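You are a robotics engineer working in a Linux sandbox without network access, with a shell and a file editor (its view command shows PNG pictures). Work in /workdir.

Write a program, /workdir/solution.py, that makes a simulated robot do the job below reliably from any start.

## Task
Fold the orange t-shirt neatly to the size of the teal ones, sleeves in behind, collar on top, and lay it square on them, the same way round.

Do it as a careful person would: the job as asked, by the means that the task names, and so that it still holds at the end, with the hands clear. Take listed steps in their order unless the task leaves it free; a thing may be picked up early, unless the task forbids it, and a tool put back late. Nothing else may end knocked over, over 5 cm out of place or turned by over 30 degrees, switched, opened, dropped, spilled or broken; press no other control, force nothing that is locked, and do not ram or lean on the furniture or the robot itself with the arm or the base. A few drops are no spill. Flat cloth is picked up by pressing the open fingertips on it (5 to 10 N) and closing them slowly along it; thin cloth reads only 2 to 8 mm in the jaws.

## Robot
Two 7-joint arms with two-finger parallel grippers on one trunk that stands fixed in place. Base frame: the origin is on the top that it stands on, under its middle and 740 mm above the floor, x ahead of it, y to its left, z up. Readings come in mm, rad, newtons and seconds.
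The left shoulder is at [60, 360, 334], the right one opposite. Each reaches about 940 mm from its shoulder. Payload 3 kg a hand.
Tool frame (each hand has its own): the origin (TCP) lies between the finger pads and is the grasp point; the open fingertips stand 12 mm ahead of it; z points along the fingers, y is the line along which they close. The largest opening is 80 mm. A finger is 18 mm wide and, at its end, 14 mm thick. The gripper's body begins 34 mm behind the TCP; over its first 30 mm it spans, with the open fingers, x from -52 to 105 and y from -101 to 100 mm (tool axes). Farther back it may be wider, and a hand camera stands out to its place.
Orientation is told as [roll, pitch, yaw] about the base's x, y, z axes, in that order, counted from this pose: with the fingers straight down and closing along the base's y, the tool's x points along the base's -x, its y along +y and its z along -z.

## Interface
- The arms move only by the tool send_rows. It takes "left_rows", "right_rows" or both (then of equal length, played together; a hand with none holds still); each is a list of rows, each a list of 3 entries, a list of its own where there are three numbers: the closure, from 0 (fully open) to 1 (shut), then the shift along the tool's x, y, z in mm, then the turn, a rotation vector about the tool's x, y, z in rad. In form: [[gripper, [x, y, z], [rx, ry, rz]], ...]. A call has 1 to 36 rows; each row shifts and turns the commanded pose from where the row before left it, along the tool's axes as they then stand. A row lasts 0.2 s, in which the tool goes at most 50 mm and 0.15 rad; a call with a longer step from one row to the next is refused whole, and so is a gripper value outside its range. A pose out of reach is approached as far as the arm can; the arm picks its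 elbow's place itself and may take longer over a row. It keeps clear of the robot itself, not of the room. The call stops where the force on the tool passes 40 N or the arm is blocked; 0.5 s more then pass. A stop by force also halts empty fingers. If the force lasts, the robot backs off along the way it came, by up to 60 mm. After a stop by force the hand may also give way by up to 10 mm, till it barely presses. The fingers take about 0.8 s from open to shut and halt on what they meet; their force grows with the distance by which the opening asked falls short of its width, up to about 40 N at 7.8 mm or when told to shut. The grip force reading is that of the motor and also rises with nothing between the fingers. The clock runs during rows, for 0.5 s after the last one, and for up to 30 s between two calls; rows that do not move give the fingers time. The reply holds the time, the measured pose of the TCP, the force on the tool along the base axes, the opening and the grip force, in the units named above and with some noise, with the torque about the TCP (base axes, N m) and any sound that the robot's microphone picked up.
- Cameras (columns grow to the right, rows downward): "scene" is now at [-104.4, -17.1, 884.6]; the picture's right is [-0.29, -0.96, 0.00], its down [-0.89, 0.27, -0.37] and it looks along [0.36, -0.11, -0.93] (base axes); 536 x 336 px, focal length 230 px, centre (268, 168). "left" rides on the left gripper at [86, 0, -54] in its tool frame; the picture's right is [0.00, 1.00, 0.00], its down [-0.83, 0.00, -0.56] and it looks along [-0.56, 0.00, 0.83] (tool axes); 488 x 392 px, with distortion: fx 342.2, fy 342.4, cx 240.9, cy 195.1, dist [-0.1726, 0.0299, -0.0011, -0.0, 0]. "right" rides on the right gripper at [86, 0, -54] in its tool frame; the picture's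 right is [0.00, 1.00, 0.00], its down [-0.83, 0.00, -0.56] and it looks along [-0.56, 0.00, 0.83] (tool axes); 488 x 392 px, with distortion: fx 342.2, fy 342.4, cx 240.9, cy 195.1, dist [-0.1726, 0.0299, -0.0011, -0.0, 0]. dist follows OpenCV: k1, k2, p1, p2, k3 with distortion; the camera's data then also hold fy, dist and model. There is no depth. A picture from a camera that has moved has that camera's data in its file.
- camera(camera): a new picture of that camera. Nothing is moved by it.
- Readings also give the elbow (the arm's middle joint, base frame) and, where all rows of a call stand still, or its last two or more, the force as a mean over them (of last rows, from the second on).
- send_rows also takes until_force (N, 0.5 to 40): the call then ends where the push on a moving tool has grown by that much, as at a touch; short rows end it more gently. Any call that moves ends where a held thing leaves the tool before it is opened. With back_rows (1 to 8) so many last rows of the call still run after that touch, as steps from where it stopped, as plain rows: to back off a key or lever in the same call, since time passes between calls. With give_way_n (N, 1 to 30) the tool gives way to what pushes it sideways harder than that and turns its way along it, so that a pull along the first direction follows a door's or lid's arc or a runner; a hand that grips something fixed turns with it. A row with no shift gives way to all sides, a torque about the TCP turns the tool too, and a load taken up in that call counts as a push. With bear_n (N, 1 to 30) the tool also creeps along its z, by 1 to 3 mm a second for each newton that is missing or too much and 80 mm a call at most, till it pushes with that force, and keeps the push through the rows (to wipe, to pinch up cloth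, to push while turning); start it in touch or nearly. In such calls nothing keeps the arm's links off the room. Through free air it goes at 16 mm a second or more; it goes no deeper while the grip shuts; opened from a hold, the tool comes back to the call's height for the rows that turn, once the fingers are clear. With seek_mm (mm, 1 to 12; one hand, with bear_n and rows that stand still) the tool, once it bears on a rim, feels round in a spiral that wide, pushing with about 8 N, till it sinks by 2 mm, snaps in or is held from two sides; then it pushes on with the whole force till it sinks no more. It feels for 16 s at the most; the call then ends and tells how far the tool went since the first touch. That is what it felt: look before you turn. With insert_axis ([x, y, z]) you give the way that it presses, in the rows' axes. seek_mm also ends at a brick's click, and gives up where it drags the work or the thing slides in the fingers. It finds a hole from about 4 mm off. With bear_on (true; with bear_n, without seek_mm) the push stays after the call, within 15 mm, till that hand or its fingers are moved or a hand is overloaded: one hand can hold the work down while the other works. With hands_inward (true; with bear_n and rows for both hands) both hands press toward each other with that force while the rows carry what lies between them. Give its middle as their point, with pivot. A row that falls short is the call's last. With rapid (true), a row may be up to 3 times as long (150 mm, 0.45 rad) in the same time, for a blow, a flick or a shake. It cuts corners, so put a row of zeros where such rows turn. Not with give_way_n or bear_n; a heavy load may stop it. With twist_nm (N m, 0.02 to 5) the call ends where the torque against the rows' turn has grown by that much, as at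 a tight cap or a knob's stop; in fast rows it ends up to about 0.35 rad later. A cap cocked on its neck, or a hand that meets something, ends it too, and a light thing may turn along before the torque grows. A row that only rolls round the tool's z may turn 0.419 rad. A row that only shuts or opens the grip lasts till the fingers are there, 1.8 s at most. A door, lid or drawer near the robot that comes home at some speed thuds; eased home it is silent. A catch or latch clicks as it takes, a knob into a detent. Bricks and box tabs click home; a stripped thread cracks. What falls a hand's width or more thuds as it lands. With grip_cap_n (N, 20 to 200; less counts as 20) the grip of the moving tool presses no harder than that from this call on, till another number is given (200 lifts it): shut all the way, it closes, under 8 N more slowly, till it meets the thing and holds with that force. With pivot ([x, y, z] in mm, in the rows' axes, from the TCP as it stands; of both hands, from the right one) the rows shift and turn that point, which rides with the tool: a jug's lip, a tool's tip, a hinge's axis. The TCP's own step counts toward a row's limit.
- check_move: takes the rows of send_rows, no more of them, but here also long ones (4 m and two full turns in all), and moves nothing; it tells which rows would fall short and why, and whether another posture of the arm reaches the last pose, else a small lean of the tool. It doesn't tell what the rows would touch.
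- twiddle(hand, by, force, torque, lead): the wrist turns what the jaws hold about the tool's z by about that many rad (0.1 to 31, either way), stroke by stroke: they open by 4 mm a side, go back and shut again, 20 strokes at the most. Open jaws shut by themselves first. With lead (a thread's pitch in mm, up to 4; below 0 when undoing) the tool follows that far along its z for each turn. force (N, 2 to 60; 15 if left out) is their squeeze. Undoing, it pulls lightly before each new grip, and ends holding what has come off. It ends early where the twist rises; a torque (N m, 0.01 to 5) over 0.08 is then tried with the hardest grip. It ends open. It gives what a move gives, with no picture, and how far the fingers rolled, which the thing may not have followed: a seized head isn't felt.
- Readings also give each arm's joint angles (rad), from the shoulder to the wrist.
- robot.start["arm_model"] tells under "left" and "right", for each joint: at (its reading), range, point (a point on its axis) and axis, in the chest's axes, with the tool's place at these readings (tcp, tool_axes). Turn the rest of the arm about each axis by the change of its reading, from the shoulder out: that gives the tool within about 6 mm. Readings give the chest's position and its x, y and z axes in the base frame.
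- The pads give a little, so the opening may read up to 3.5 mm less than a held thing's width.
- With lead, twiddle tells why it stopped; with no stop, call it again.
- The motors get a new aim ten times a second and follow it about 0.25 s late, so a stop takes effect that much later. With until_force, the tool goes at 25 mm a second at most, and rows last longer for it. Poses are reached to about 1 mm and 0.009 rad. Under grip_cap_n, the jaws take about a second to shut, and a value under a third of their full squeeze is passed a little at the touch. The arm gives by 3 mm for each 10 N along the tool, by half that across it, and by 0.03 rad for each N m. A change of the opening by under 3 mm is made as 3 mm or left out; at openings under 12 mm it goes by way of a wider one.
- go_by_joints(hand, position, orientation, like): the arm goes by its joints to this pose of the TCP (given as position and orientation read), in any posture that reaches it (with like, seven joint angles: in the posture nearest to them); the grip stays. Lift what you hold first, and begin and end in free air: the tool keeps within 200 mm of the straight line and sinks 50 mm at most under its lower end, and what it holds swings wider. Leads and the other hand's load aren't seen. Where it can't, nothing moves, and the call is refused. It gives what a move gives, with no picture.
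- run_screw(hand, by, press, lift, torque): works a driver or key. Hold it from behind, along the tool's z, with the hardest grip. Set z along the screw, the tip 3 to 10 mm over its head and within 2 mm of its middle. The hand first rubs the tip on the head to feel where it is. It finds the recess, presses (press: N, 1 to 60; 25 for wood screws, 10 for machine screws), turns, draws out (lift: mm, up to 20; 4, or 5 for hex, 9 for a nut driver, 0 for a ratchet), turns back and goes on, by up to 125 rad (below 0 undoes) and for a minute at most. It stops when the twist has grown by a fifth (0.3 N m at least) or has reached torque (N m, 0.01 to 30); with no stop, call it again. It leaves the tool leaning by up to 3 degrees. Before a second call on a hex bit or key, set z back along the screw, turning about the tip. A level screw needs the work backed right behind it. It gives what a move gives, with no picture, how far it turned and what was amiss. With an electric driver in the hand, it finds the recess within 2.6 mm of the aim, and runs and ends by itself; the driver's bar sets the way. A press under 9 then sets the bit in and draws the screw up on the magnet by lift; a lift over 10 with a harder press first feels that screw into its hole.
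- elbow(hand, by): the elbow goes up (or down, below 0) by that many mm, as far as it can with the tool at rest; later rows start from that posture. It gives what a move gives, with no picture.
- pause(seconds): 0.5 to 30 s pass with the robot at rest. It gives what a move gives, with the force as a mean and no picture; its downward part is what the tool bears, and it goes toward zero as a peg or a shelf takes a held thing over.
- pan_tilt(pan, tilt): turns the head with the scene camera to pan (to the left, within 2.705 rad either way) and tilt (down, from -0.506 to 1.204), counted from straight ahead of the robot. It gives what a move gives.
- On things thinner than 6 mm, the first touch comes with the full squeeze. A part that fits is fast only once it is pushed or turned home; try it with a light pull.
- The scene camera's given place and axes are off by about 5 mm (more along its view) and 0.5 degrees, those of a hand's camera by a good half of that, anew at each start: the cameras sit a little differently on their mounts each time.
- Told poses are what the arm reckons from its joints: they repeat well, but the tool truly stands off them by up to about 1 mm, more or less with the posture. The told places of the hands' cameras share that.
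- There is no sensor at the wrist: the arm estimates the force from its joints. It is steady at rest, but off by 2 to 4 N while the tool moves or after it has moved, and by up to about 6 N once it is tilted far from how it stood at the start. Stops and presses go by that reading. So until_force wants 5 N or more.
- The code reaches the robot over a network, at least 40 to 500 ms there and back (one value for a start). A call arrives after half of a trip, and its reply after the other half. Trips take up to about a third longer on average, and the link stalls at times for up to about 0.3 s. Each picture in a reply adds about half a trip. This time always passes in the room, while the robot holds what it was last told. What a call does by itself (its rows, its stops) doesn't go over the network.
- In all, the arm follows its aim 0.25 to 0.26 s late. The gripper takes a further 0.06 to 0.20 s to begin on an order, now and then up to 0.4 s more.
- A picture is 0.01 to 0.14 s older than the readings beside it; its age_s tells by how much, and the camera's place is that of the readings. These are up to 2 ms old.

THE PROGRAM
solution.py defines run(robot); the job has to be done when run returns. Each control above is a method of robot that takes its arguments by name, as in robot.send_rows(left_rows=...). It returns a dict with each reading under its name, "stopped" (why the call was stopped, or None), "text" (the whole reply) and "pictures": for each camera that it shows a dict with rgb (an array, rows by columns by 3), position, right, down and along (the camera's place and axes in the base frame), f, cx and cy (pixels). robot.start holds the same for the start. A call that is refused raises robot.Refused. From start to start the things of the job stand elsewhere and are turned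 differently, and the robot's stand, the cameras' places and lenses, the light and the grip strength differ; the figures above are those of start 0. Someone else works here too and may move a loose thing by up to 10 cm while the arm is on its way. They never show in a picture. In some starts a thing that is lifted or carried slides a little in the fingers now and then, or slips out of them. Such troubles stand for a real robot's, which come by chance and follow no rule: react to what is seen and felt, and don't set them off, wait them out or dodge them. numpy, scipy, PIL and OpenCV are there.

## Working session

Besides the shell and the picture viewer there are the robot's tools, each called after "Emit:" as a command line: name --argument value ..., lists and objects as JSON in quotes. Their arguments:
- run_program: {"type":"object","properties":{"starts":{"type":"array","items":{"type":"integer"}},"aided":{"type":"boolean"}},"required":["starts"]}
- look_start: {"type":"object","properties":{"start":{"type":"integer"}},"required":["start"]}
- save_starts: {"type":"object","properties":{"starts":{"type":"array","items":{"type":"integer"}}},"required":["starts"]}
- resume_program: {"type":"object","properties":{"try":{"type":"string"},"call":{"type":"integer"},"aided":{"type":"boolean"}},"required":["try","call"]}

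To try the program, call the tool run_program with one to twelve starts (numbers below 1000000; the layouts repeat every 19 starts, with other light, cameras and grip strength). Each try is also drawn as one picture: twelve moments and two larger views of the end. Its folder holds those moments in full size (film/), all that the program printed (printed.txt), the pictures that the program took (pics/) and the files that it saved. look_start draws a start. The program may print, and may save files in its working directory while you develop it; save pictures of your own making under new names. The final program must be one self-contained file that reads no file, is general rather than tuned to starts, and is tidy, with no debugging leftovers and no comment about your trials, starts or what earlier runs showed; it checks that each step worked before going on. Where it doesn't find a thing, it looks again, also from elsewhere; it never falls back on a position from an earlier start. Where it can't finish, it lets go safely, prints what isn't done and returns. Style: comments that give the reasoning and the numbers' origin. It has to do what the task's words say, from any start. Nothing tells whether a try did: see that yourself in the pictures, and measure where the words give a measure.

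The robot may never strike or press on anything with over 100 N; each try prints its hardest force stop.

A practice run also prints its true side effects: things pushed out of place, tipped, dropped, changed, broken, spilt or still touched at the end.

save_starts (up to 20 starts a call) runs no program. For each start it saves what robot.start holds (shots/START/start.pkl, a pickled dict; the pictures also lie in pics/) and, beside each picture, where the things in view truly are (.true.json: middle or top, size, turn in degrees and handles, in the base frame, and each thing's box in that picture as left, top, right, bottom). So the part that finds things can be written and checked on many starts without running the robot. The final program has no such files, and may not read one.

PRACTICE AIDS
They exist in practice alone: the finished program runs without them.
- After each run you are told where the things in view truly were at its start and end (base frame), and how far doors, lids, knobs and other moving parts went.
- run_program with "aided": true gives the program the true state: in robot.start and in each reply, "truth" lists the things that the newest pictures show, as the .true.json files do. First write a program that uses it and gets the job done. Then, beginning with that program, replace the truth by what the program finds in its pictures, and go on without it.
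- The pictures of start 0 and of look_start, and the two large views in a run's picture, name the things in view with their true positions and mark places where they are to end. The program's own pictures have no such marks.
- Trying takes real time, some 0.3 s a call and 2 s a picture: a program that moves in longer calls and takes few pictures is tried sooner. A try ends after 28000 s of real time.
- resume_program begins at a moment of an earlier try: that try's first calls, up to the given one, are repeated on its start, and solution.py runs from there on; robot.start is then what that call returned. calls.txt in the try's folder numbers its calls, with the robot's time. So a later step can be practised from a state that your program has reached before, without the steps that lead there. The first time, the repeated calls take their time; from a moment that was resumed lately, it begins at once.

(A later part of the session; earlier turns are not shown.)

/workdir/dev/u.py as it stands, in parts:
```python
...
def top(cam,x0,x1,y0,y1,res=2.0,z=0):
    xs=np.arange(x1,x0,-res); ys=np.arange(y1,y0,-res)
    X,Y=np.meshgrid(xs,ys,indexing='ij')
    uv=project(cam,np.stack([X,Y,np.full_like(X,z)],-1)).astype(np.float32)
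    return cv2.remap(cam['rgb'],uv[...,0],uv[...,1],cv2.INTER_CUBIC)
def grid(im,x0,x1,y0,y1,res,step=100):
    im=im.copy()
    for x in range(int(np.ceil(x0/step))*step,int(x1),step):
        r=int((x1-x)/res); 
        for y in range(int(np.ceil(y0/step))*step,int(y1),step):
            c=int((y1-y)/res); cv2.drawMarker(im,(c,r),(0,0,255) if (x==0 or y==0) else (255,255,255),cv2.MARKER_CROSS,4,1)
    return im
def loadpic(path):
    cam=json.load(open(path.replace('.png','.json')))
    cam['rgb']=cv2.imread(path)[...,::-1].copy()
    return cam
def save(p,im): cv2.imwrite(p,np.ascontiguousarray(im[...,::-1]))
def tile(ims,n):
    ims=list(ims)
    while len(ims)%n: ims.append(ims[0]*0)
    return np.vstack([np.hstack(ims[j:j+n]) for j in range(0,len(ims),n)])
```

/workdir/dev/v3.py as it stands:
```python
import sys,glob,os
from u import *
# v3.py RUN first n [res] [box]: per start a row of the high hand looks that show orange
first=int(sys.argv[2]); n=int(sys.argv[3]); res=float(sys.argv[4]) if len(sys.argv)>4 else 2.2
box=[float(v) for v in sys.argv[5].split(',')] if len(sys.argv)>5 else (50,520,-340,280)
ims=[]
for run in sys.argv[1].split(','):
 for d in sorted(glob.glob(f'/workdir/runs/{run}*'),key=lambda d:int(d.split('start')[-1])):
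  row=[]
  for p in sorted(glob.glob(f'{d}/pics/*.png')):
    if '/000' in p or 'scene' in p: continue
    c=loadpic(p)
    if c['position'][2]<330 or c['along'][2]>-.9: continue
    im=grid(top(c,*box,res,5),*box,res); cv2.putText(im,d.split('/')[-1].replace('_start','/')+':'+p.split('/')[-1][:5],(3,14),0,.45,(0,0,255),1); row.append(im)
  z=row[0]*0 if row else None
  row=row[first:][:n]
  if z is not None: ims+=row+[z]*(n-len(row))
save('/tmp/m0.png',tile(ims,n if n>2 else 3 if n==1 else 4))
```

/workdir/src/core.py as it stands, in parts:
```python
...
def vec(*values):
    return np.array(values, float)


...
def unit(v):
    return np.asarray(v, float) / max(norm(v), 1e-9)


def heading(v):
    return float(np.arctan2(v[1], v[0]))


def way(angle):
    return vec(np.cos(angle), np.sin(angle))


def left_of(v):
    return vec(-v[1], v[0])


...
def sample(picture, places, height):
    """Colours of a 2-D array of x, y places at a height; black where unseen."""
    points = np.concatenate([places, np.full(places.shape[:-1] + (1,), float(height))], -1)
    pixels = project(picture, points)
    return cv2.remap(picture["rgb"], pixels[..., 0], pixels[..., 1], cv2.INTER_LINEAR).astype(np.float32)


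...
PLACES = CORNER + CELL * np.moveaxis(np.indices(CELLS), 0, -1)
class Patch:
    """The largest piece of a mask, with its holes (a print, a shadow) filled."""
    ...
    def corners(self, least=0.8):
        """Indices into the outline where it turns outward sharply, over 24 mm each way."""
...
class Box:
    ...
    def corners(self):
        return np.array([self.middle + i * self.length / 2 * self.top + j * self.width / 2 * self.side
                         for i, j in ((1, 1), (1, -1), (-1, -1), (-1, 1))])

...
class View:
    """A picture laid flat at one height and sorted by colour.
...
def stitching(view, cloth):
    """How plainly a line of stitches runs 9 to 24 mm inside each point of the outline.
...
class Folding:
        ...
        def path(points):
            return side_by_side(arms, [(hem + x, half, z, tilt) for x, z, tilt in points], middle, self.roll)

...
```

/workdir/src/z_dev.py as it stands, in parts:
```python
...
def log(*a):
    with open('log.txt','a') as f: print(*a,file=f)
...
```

View /tmp/m0.png

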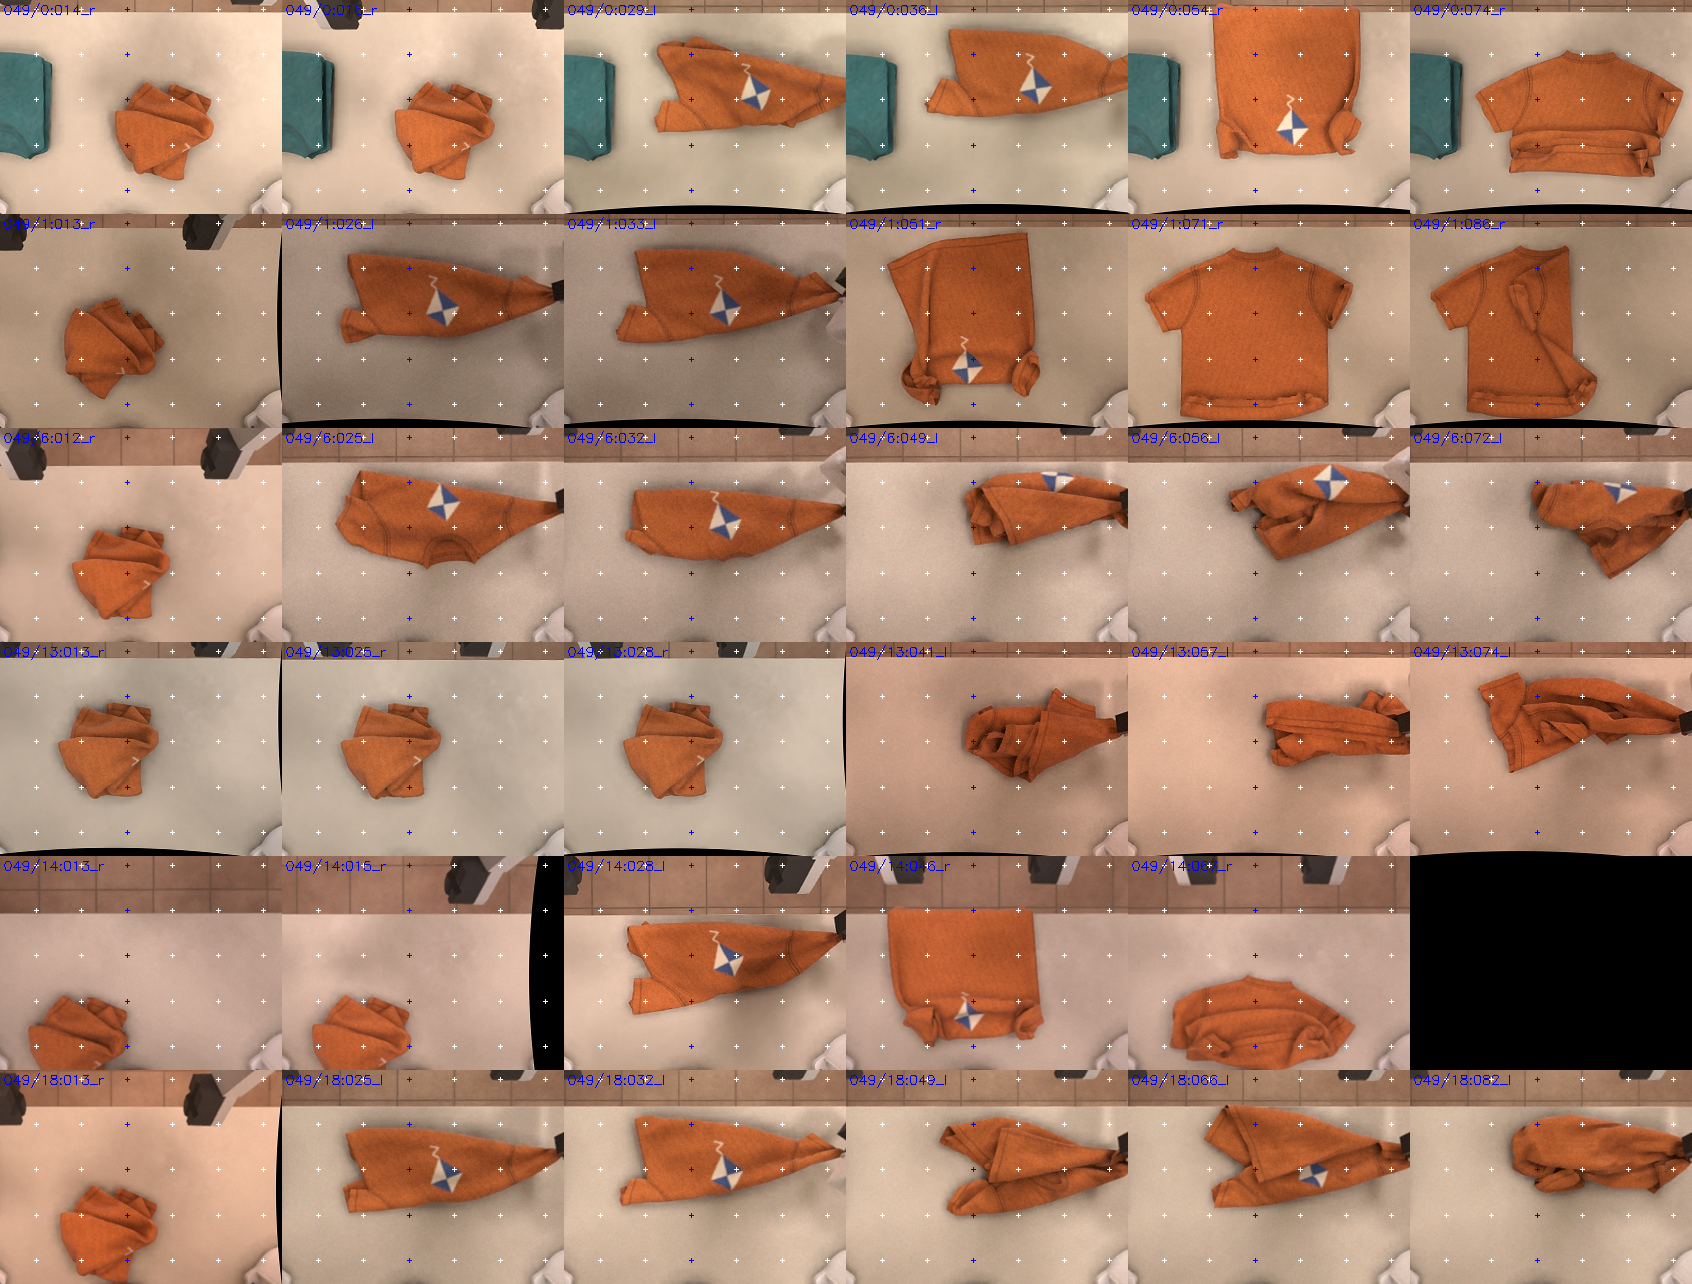

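```bash
cd /workdir/dev; for s in 13 14; do echo "== $s"; sed 's/q\[[^]]*\]//g; s/  */ /g' ../runs/049_start$s/log.txt | cut -c1-175 | head -$([ $s = 13 ] && echo 42 || echo 70) | tail -n +10; done; python v3.py 049_start0 8 4 1.15 100,520,-340,170; cp /tmp/m0.png /tmp/a.png; python - <<'E'
import subprocess,cv2,numpy as np
a=cv2.imread('/tmp/a.png')
import glob
from u import *
ims=[]
box=(100,520,-255,255)
for p in sorted(glob.glob('../runs/049_start1/pics/*right.png')):
    c=loadpic(p)
    if '/000' in p or c['position'][2]<330: continue
    ims.append(grid(top(c,*box,1.15,5),*box,1.15))
b=np.hstack(ims[-4:])[...,::-1]
w=min(a.shape[1],b.shape[1])
cv2.imwrite('/tmp/m0.png',np.vstack([a[:,:w],b[:,:w]]))
E
```

```text
== 13
pic right [[326, 82, 3], [286, 35, 2], [234, 87, 1], [371, -49, 2]] [258.0, -8.0, 2.0] 0.22 65.0
jump t=13.2 r=19 r [389 41 380] F1 g80.0 u39 
pic right [[326, 82, 3], [286, 35, 2], [234, 87, 1], [371, -49, 2]] [258.0, -8.0, 2.0] 0.22 65.0
jump t=17.0 r=25 r [361 -37 130] F-0 g80.0 u1 
pic right [[326, 82, 3], [286, 35, 2], [234, 87, 1], [371, -49, 2]] [258.0, -8.0, 2.0] 0.22 65.0
send t=18.6 r=54 r [361 -37 16] F0 g32.0 u83 
send t=20.1 r=95 r [361 -37 6] F14 g32.2 u90 
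send t=21.9 r=157 r [361 -36 6] F13 g0.0 u90 
send t=24.6 r=212 r [361 -36 8] F2 g43.8 u90 
send t=26.0 r=235 r [371 -57 91] F-1 g43.9 u29 
jump t=29.5 r=239 r [375 1 440] F-2 g43.9 u-0 
pic right [[329, 83, 2], [286, 35, 2], [234, 88, 1], [378, -39, 1]] [259.0, -7.0, 2.0] 0.22 64.0
jump t=30.8 r=242 r [388 41 380] F0 g43.9 u37 
pic right [[329, 83, 2], [286, 35, 2], [234, 88, 1], [378, -39, 1]] [259.0, -7.0, 2.0] 0.22 64.0
jump t=34.8 r=248 r [367 -26 130] F0 g43.9 u8 
pic right [[329, 83, 2], [286, 35, 2], [234, 88, 1], [378, -39, 1]] [259.0, -7.0, 2.0] 0.22 64.0
send t=36.4 r=259 r [368 -26 15] F1 g31.9 u79 
send t=37.8 r=294 r [368 -25 6] F14 g31.9 u85 
send t=40.1 r=345 r [368 -25 6] F14 g3.2 u85 
send t=47.9 r=538 r [ 338 -274 87] F1 g2.9 u-38 
send t=48.8 r=563 r [ 340 -300 60] F0 g2.9 u-7 
jump t=51.5 r=621 l [417 40 440] F-2 g80.0 u15 
pic left [[367, -136, 35], [281, -2, 2], [359, -34, 1], [418, -175, 1]] [297.0, -48.0, 43.0] 0.27 72.0
jump t=54.5 r=682 l [440 480 320] F0 g80.0 u-143 
send t=55.7 r=714 r [ 340 -300 60] F0 g43.9 u-7 
send t=57.1 r=720 r [ 349 -320 150] F-0 g43.9 u-104 
jump t=58.8 r=722 r [295 5 130] F0 g43.9 u-4 
pic right [[367, -138, 39], [281, -2, 2], [359, -34, 1], [418, -175, 1]] [298.0, -48.0, 42.0] 0.28 54.0
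send t=60.4 r=733 r [295 5 15] F0 g31.9 u57 
send t=61.8 r=769 r [295 5 4] F9 g32.2 u62 
send t=63.9 r=814 r [296 6 4] F9 g4.2 u62 
send t=71.7 r=1007 r [ 340 -274 87] F0 g4.1 u-37 
send t=72.5 r=1025 r [ 339 -300 60] F-0 g4.1 u-7 
== 14
pic scene [[154, 144, 3], [104, 108, 2], [66, 171, 1], [166, 6, 2]] [66.0, 73.0, 2.0] 0.22 65.0
edge 396.0 True 0.0 [ 82.40403564 580.53795974]
pic right [[154, 144, 3], [104, 108, 2], [66, 171, 1], [166, 6, 2]] [66.0, 73.0, 2.0] 0.22 65.0
jump t=19.2 r=27 r [300 109 380] F2 g80.0 u25 
pic right [[154, 144, 3], [104, 108, 2], [66, 171, 1], [166, 6, 2]] [66.0, 73.0, 2.0] 0.22 65.0
jump t=22.8 r=33 r [169 18 131] F1 g80.0 u-19 
pic right [[154, 144, 3], [104, 108, 2], [66, 171, 1], [166, 6, 2]] [66.0, 73.0, 2.0] 0.22 65.0
send t=24.9 r=56 r [169 17 15] F1 g31.6 u20 
send t=26.5 r=88 r [169 17 3] F6 g31.8 u24 
send t=32.3 r=208 r [169 18 3] F6 g3.4 u23 
send t=40.3 r=378 r [ 335 -274 87] F0 g3.2 u-37 
send t=41.3 r=400 r [ 340 -300 60] F0 g3.2 u-7 
jump t=44.3 r=473 l [326 40 440] F0 g80.0 u-45 
pic left [[257, 20, 16], [361, 93, 2], [196, 125, 1], [341, -306, 66]] [276.0, -107.0, 2.0] 0.42 72.0
jump t=47.7 r=540 l [190 117 130] F0 g80.0 u-49 
pic left [[257, 20, 16], [361, 93, 2], [196, 125, 1], [341, -306, 66]] [276.0, -107.0, 2.0] 0.42 72.0
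send t=49.8 r=581 l [189 117 19] F1 g35.6 u27 
send t=51.4 r=611 l [190 116 7] F10 g35.6 u35 
send t=53.2 r=649 l [190 115 8] F9 g2.4 u34 
== cuffs
send t=58.4 r=772 l [456 215 400] F-1 g2.2 u-135 r [ 456 -214 400] F-1 g3.2 u-106 
send t=64.5 r=899 l [135 101 50] F1 g2.2 u45 r [ 135 -100 49] F1 g3.2 u-5 
send t=66.0 r=942 l [135 100 50] F1 g43.6 u45 r [ 135 -100 49] F2 g44.4 u-5 
send t=67.4 r=975 l [144 120 140] F0 g43.6 u-163 r [ 145 -119 139] F0 g44.4 u-36 
== hem
jump t=70.1 r=995 l [440 480 320] F-1 g43.6 u-143 
jump t=73.4 r=1000 r [326 0 440] F0 g44.4 u-23 
pic right [[413, -117, -45], [409, 187, -28], [115, 87, 10], [131, -114, 51]] [198.0, 10.0, 7.0] 0.6 58.0
jump t=76.6 r=1005 r [ 386 -112 130] F-0 g44.4 u-16 
jump t=79.2 r=1009 l [387 169 130] F1 g43.6 u-40 
pic left [[413, -117, -45], [409, 187, -28], [115, 87, 10], [131, -114, 51]] [198.0, 10.0, 7.0] 0.6 58.0
send t=81.3 r=1012 l [387 170 15] F1 g36.2 u75 r [ 386 -111 15] F-0 g36.2 u63 
send t=82.9 r=1031 l [387 170 3] F7 g36.2 u88 r [ 387 -112 3] F5 g36.2 u75 
send t=84.9 r=1093 l [388 169 3] F6 g3.0 u88 r [ 387 -111 3] F5 g2.2 u76 
send t=90.0 r=1291 l [456 144 500] F-1 g2.8 u-112 r [ 456 -145 500] F-0 g2.0 u-96 
send t=98.0 r=1531 l [124 120 88] F1 g2.8 u-17 r [ 124 -121 89] F1 g2.0 u-16 
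send t=99.0 r=1564 l [125 120 55] F-0 g2.8 u21 r [ 125 -120 55] F2 g2.0 u11 
send t=100.4 r=1597 l [125 120 55] F-0 g35.8 u20 r [ 125 -120 55] F2 g36.0 u11 
send t=101.8 r=1617 l [135 141 145] F0 g35.8 u-95 r [ 135 -140 145] F2 g36.0 u-71 
== flat
jump t=104.1 r=1626 l [440 481 320] F-1 g35.8 u-143 
jump t=107.6 r=1630 r [326 0 440] F2 g36.0 u-27 
pic right [[150, -128, 31], [126, 101, 29], [158, 169, 1], [169, -186, 17]] [247.0, -25.0, 2.0] 0.4 66.0
collar [249.72444444 70. ] 0.23554498072086338 3.374760996579177 None
sleeve -1 228.25359774506532 [ 167.05936121 -164.00695569]
jump t=111.2 r=1634 r [ 440 -481 320] F1 g36.0 u-143 
jump t=115.3 r=1640 l [ 167 -164 130] F2 g35.8 u6 
pic left [[150, -128, 31], [126, 101, 29], [158, 169, 1], [169, -186, 17]] [247.0, -25.0, 2.0] 0.4 66.0
send t=117.5 r=1655 l [ 167 -164 15] F0 g43.8 u24 
send t=119.2 r=1684 l [ 167 -164 4] F8 g44.0 u26 
send t=125.0 r=1824 l [ 167 -164 4] F8 g5.0 u25 
send t=128.5 r=1890 l [129 -4 118] F1 g4.8 u-38 left hand out of reach, approached as far as the arm can: row 9 (row 9: the arm would meet the robot's body; short by 28.0 mm a
TROUBLE a hand fell short of its goal
pic scene [[112, 5, 24], [126, 84, 30], [157, 170, 1], [127, -7, 116]] [229.0, 9.0, 13.0] 0.27 132.0
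```

View /tmp/m0.png

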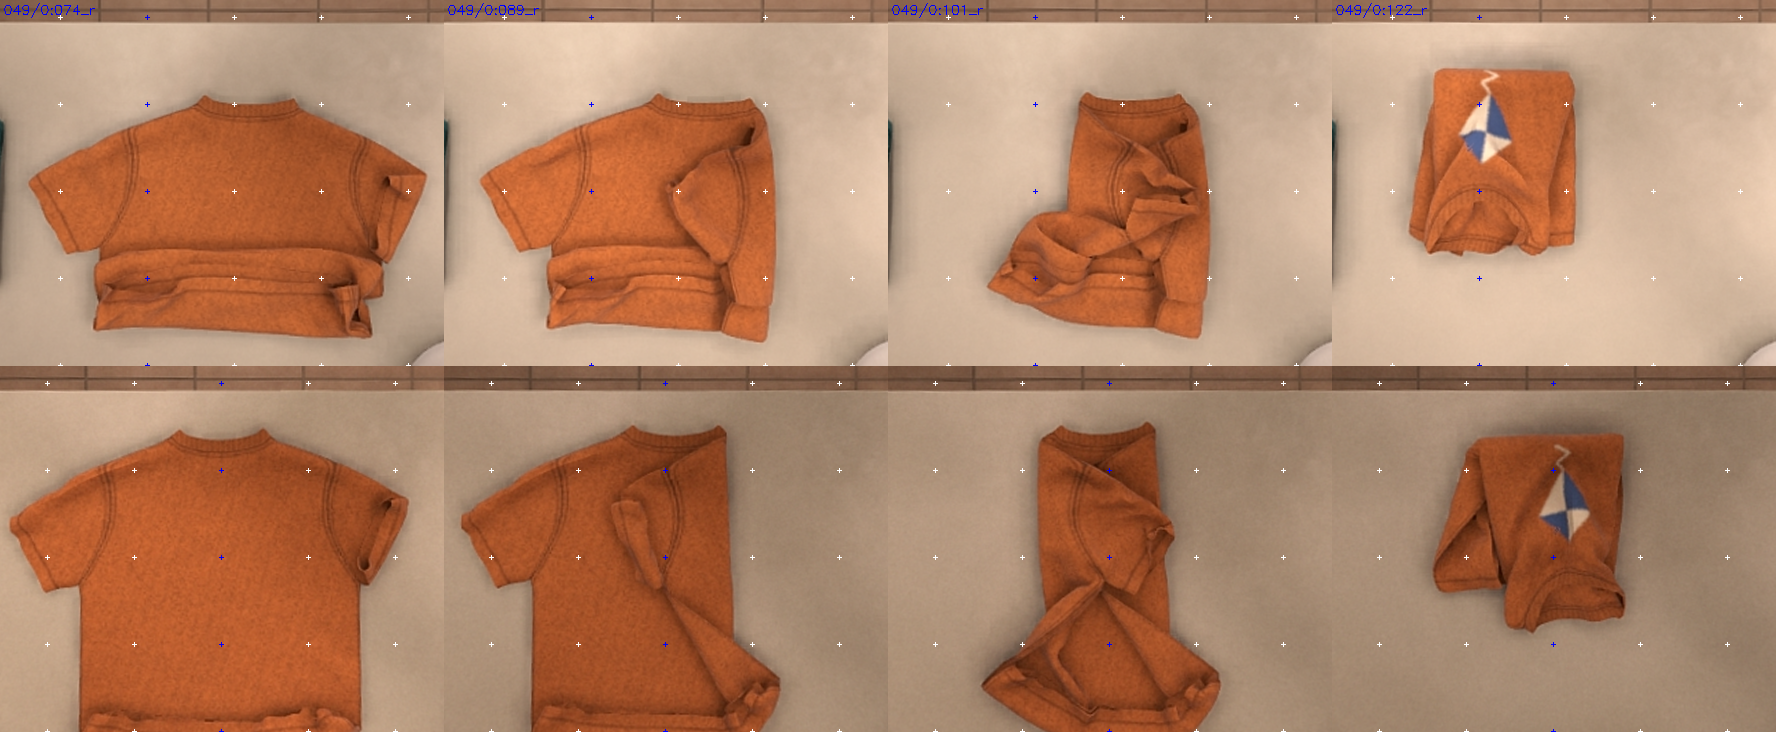

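```bash
cd /workdir/dev; cat > w4.py <<'E'
import sys,glob,re; sys.path.insert(0,'../src')
import u
from core import *
ims=[]
for d in sorted(glob.glob('/workdir/runs/044_*'))+sorted(glob.glob('/workdir/runs/049_*')):
    ps=[p for p in sorted(glob.glob(f'{d}/pics/*right.png')) if '/000' not in p]
    cs=[u.loadpic(p) for p in ps]
    k=next(i for i,c in enumerate(cs) if c['position'][2]<300)
    hi,lo=cs[k-1],cs[k]
    L=open(d+'/log.txt').read()
    tr=eval(re.search(r'pic right (\[\[.*?\]\])',L).group(1))
    m=re.search(r'send t=\S+ r=\S+ r \[\s*(-?\d+)\s+(-?\d+)',L); p=vec(int(m.group(1)),int(m.group(2)))
    # turn the picture so that all heaps lie alike
    a=heading(vec(*tr[3][:2])-tr[2][:2]); e1=way(a); e2=left_of(e1); o=vec(*tr[3][:2])
    ii,jj=np.indices((400,400)); P=o+((60-ii*.35)[...,None]*e1+(70-jj*.35)[...,None]*e2)
    im=sample(hi,P,3).astype(np.uint8).copy()
    px=lambda q:(int((70-(q-o)@e2)/.35),int((60-(q-o)@e1)/.35))
    ac=unit(vec(*lo['right'][:2])); al=left_of(ac)
    for s in (1,-1):
        cv2.polylines(im,[np.array([px(p+s*ac*t+al*w) for t,w in ((16,9),(30,9),(30,-9),(16,-9))])],True,(0,255,0),1)
    cv2.circle(im,px(o),3,(0,0,255),-1)
    cv2.putText(im,d.split('/')[-1],(3,14),0,.5,(0,0,255),1); ims.append(im)
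u.save('/tmp/m0.png',u.tile(ims,4))
E
python w4.py
```

```text
(no output)
```

View /tmp/m0.png

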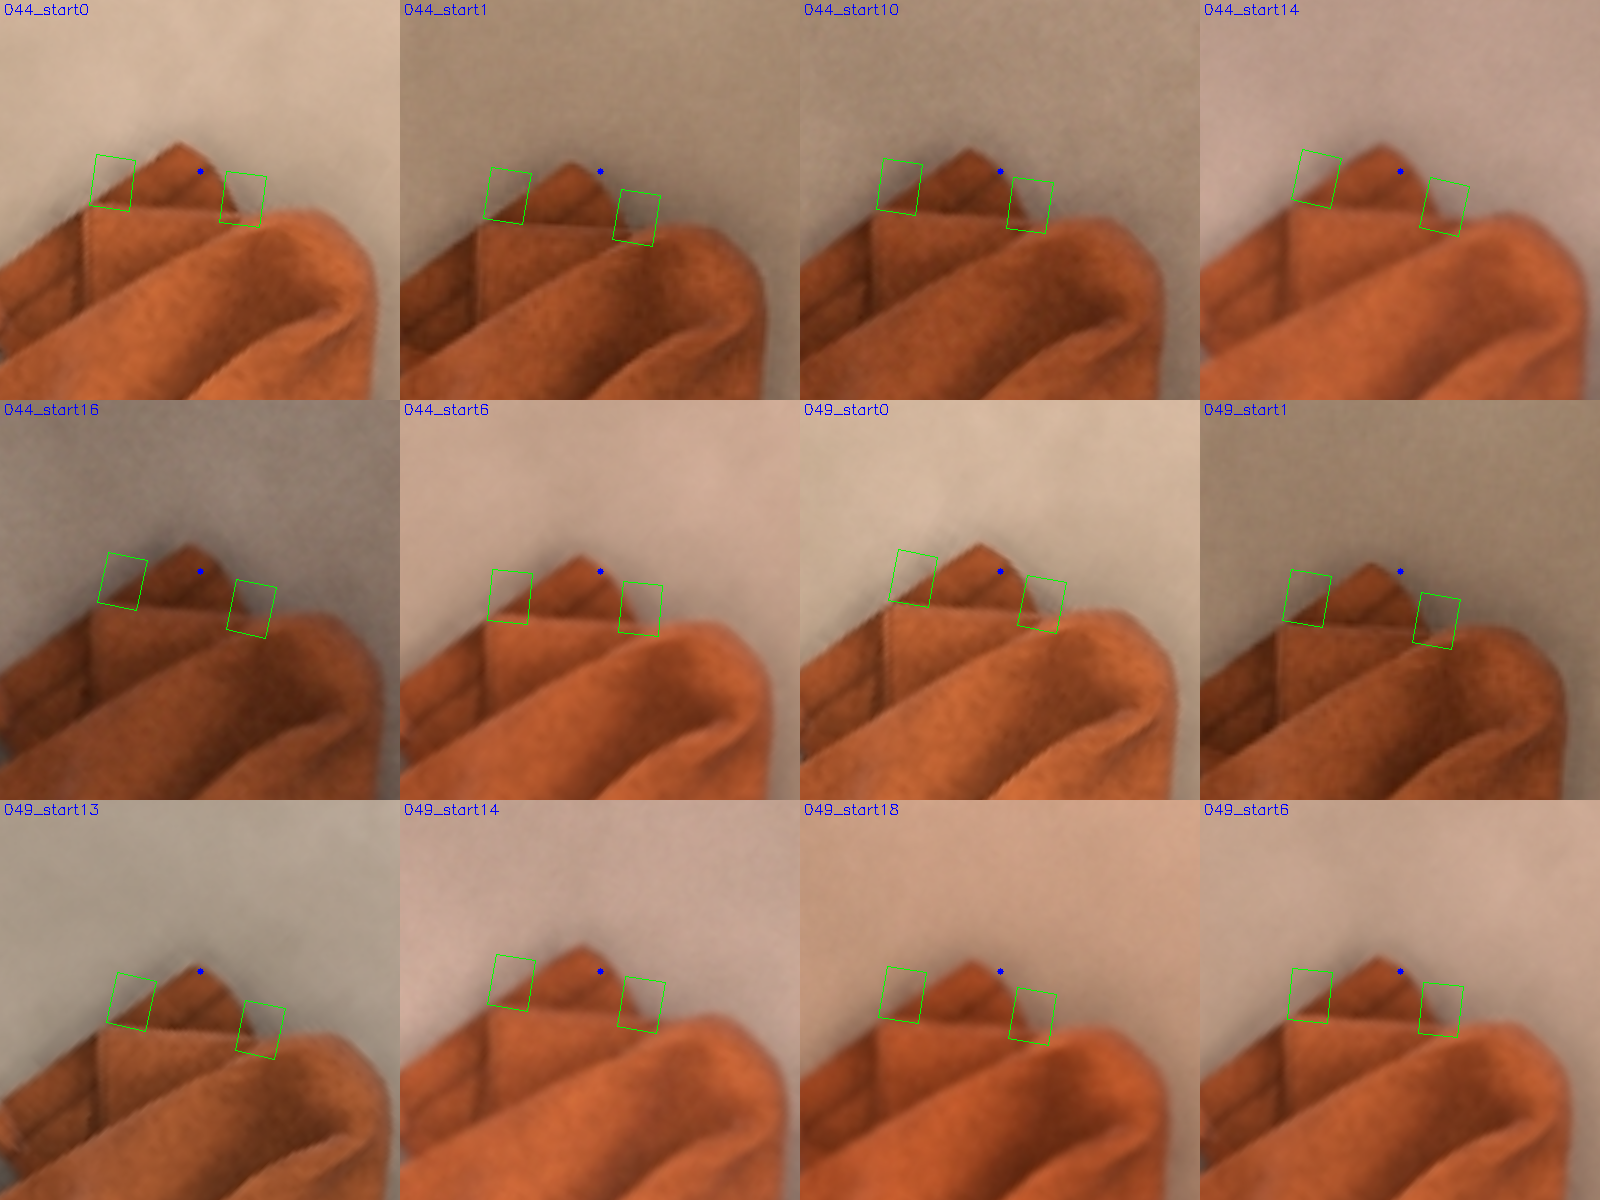

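```bash
cd /workdir/dev; cat > w1.py <<'E'
import sys,glob; sys.path.insert(0,'../src')
import u
from core import *
ims=[]
for name in sys.argv[1].split(','):
    r,s,n=name.split('/')
    c=u.loadpic(glob.glob(f'/workdir/runs/{r}_start{s}/pics/{n}*.png')[0])
    v=View(c); cl=Patch(v.orange&(PLACES[...,0]<520)); st=stitching(v,cl)
    y1=cl.points[:,1].max()+30; box=(190,480,y1-330,y1); res=.8
    im=u.top(c,*box,res,3)[:362,:412].copy(); px=lambda p:(int((box[3]-p[1])/res),int((box[1]-p[0])/res))
    for q,t in zip(cl.outline,st):
        cv2.circle(im,px(q),1,(0,255,0) if t>.06 else (255,255,0) if t>.045 else (0,0,255),-1)
    for i in cl.corners(.6): cv2.circle(im,px(cl.outline[i]),5,(255,0,255),1)
    cv2.putText(im,name,(3,14),0,.5,(0,0,255),1)
    ims.append(im)
u.save('/tmp/m0.png',u.tile(ims,4))
E
python w1.py 049/0/029,049/0/036,049/1/026,049/1/033,049/6/025,049/6/032,049/18/025,049/18/032,049/14/028,049/18/049,049/18/066,049/13/074; grep -A7 'pic left' ../runs/049_start18/log.txt | sed 's/q\[[^]]*\]//g; s/  */ /g' | cut -c1-150 | sed -n 10,70p
```

```text
pic left [[328, -35, 2], [357, 68, 1], [258, 135, 1], [341, -307, 63]] [287.0, -108.0, 2.0] 0.4 68.0
jump t=35.8 r=420 l [440 480 319] F1 g79.9 u-143 
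send t=43.7 r=574 r [ 334 -221 142] F-0 g2.6 u-88 
send t=44.9 r=601 r [ 341 -300 60] F-0 g2.6 u-7 
jump t=47.7 r=652 l [374 40 440] F0 g79.9 u-19 
pic left [[309, -19, 7], [353, 33, 1], [252, 148, 1], [338, -304, 65]] [328.0, -73.0, 21.0] 0.39 70.0
jump t=50.7 r=709 l [439 480 320] F1 g79.9 u-143 
send t=51.9 r=735 r [ 341 -300 60] F-1 g43.9 u-7 
send t=53.0 r=736 r [ 350 -320 150] F-1 g43.9 u-104 
jump t=55.2 r=739 r [239 145 130] F-0 g43.9 u20 
pic right [[309, -19, 7], [353, 33, 1], [252, 148, 1], [341, -307, 13]] [327.0, -72.0, 20.0] 0.4 41.0
send t=56.7 r=749 r [240 145 15] F-0 g31.7 u51 
send t=58.0 r=774 r [240 145 3] F4 g31.7 u54 
--
pic left [[373, 78, 2], [387, -52, 25], [332, -299, 51], [216, 52, 4]] [337.0, -137.0, 6.0] 0.38 82.0
jump t=78.2 r=1206 l [440 480 320] F2 g79.9 u-143 
send t=79.3 r=1237 r [ 341 -299 59] F1 g43.6 u-6 
send t=81.3 r=1241 r [ 350 -319 149] F-1 g43.6 u-98 
jump t=83.1 r=1243 r [220 45 130] F-1 g43.6 u-6 
pic right [[373, 78, 2], [387, -52, 25], [383, -320, 20], [216, 52, 4]] [337.0, -137.0, 6.0] 0.4 46.0
send t=84.6 r=1252 r [220 44 15] F0 g31.7 u35 
send t=86.0 r=1279 r [221 45 2] F5 g31.4 u40 
--
pic left [[280, 1, 28], [389, 104, 2], [255, 90, 1], [342, -284, 70]] [336.0, -135.0, 2.0] 0.43 74.0
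jump t=106.7 r=1690 l [440 480 320] F2 g79.9 u-143 
send t=108.1 r=1717 r [ 340 -299 59] F-0 g43.9 u-6 
send t=109.3 r=1730 r [ 350 -320 150] F1 g43.9 u-100 
jump t=112.3 r=1733 r [428 58 129] F-1 g43.9 u52 
pic right [[280, 1, 28], [389, 104, 2], [255, 90, 1], [356, -337, 37]] [336.0, -133.0, 2.0] 0.45 40.0
send t=113.8 r=1743 r [428 58 15] F-1 g32.0 u106 
send t=115.2 r=1779 r [429 59 4] F6 g32.0 u111 
--
pic left [[260, -261, 2], [316, -239, 44], [266, 4, 2], [325, -30, 1]] [292.0, 32.0, 3.0] 0.34 71.0
jump t=131.5 r=1961 l [440 480 320] F0 g79.9 u-143 
send t=132.7 r=1969 r [ 340 -299 59] F1 g43.6 u-6 
send t=133.9 r=1971 r [ 349 -320 150] F-0 g43.6 u-102 
jump t=136.6 r=1973 r [363 41 130] F1 g43.6 u27 
pic right [[260, -261, 2], [313, -250, 32], [266, 4, 2], [325, -30, 1]] [292.0, 32.0, 4.0] 0.36 58.0
send t=138.1 r=1978 r [364 42 16] F1 g31.4 u83 
send t=139.5 r=1988 r [364 42 5] F8 g31.4 u87 
--
pic left [[316, -25, 5], [336, -69, 1], [288, -43, 25], [351, -194, 39]] [310.0, -244.0, 33.0] 0.29 74.0
jump t=160.2 r=2154 l [440 480 321] F0 g79.9 u-143 
send t=161.4 r=2164 r [ 340 -299 60] F-1 g43.6 u-6 
send t=162.6 r=2169 r [ 351 -320 149] F0 g43.6 u-100 
jump t=164.5 r=2172 r [390 -29 130] F-1 g43.6 u12 
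pic right [[316, -25, 5], [336, -69, 1], [287, -43, 24], [354, -196, 41]] [313.0, -246.0, 30.0] 0.3 70.0
send t=166.0 r=2178 r [389 -29 15] F1 g31.7 u84 
send t=167.4 r=2189 r [390 -29 4] F6 g31.4 u91 
```

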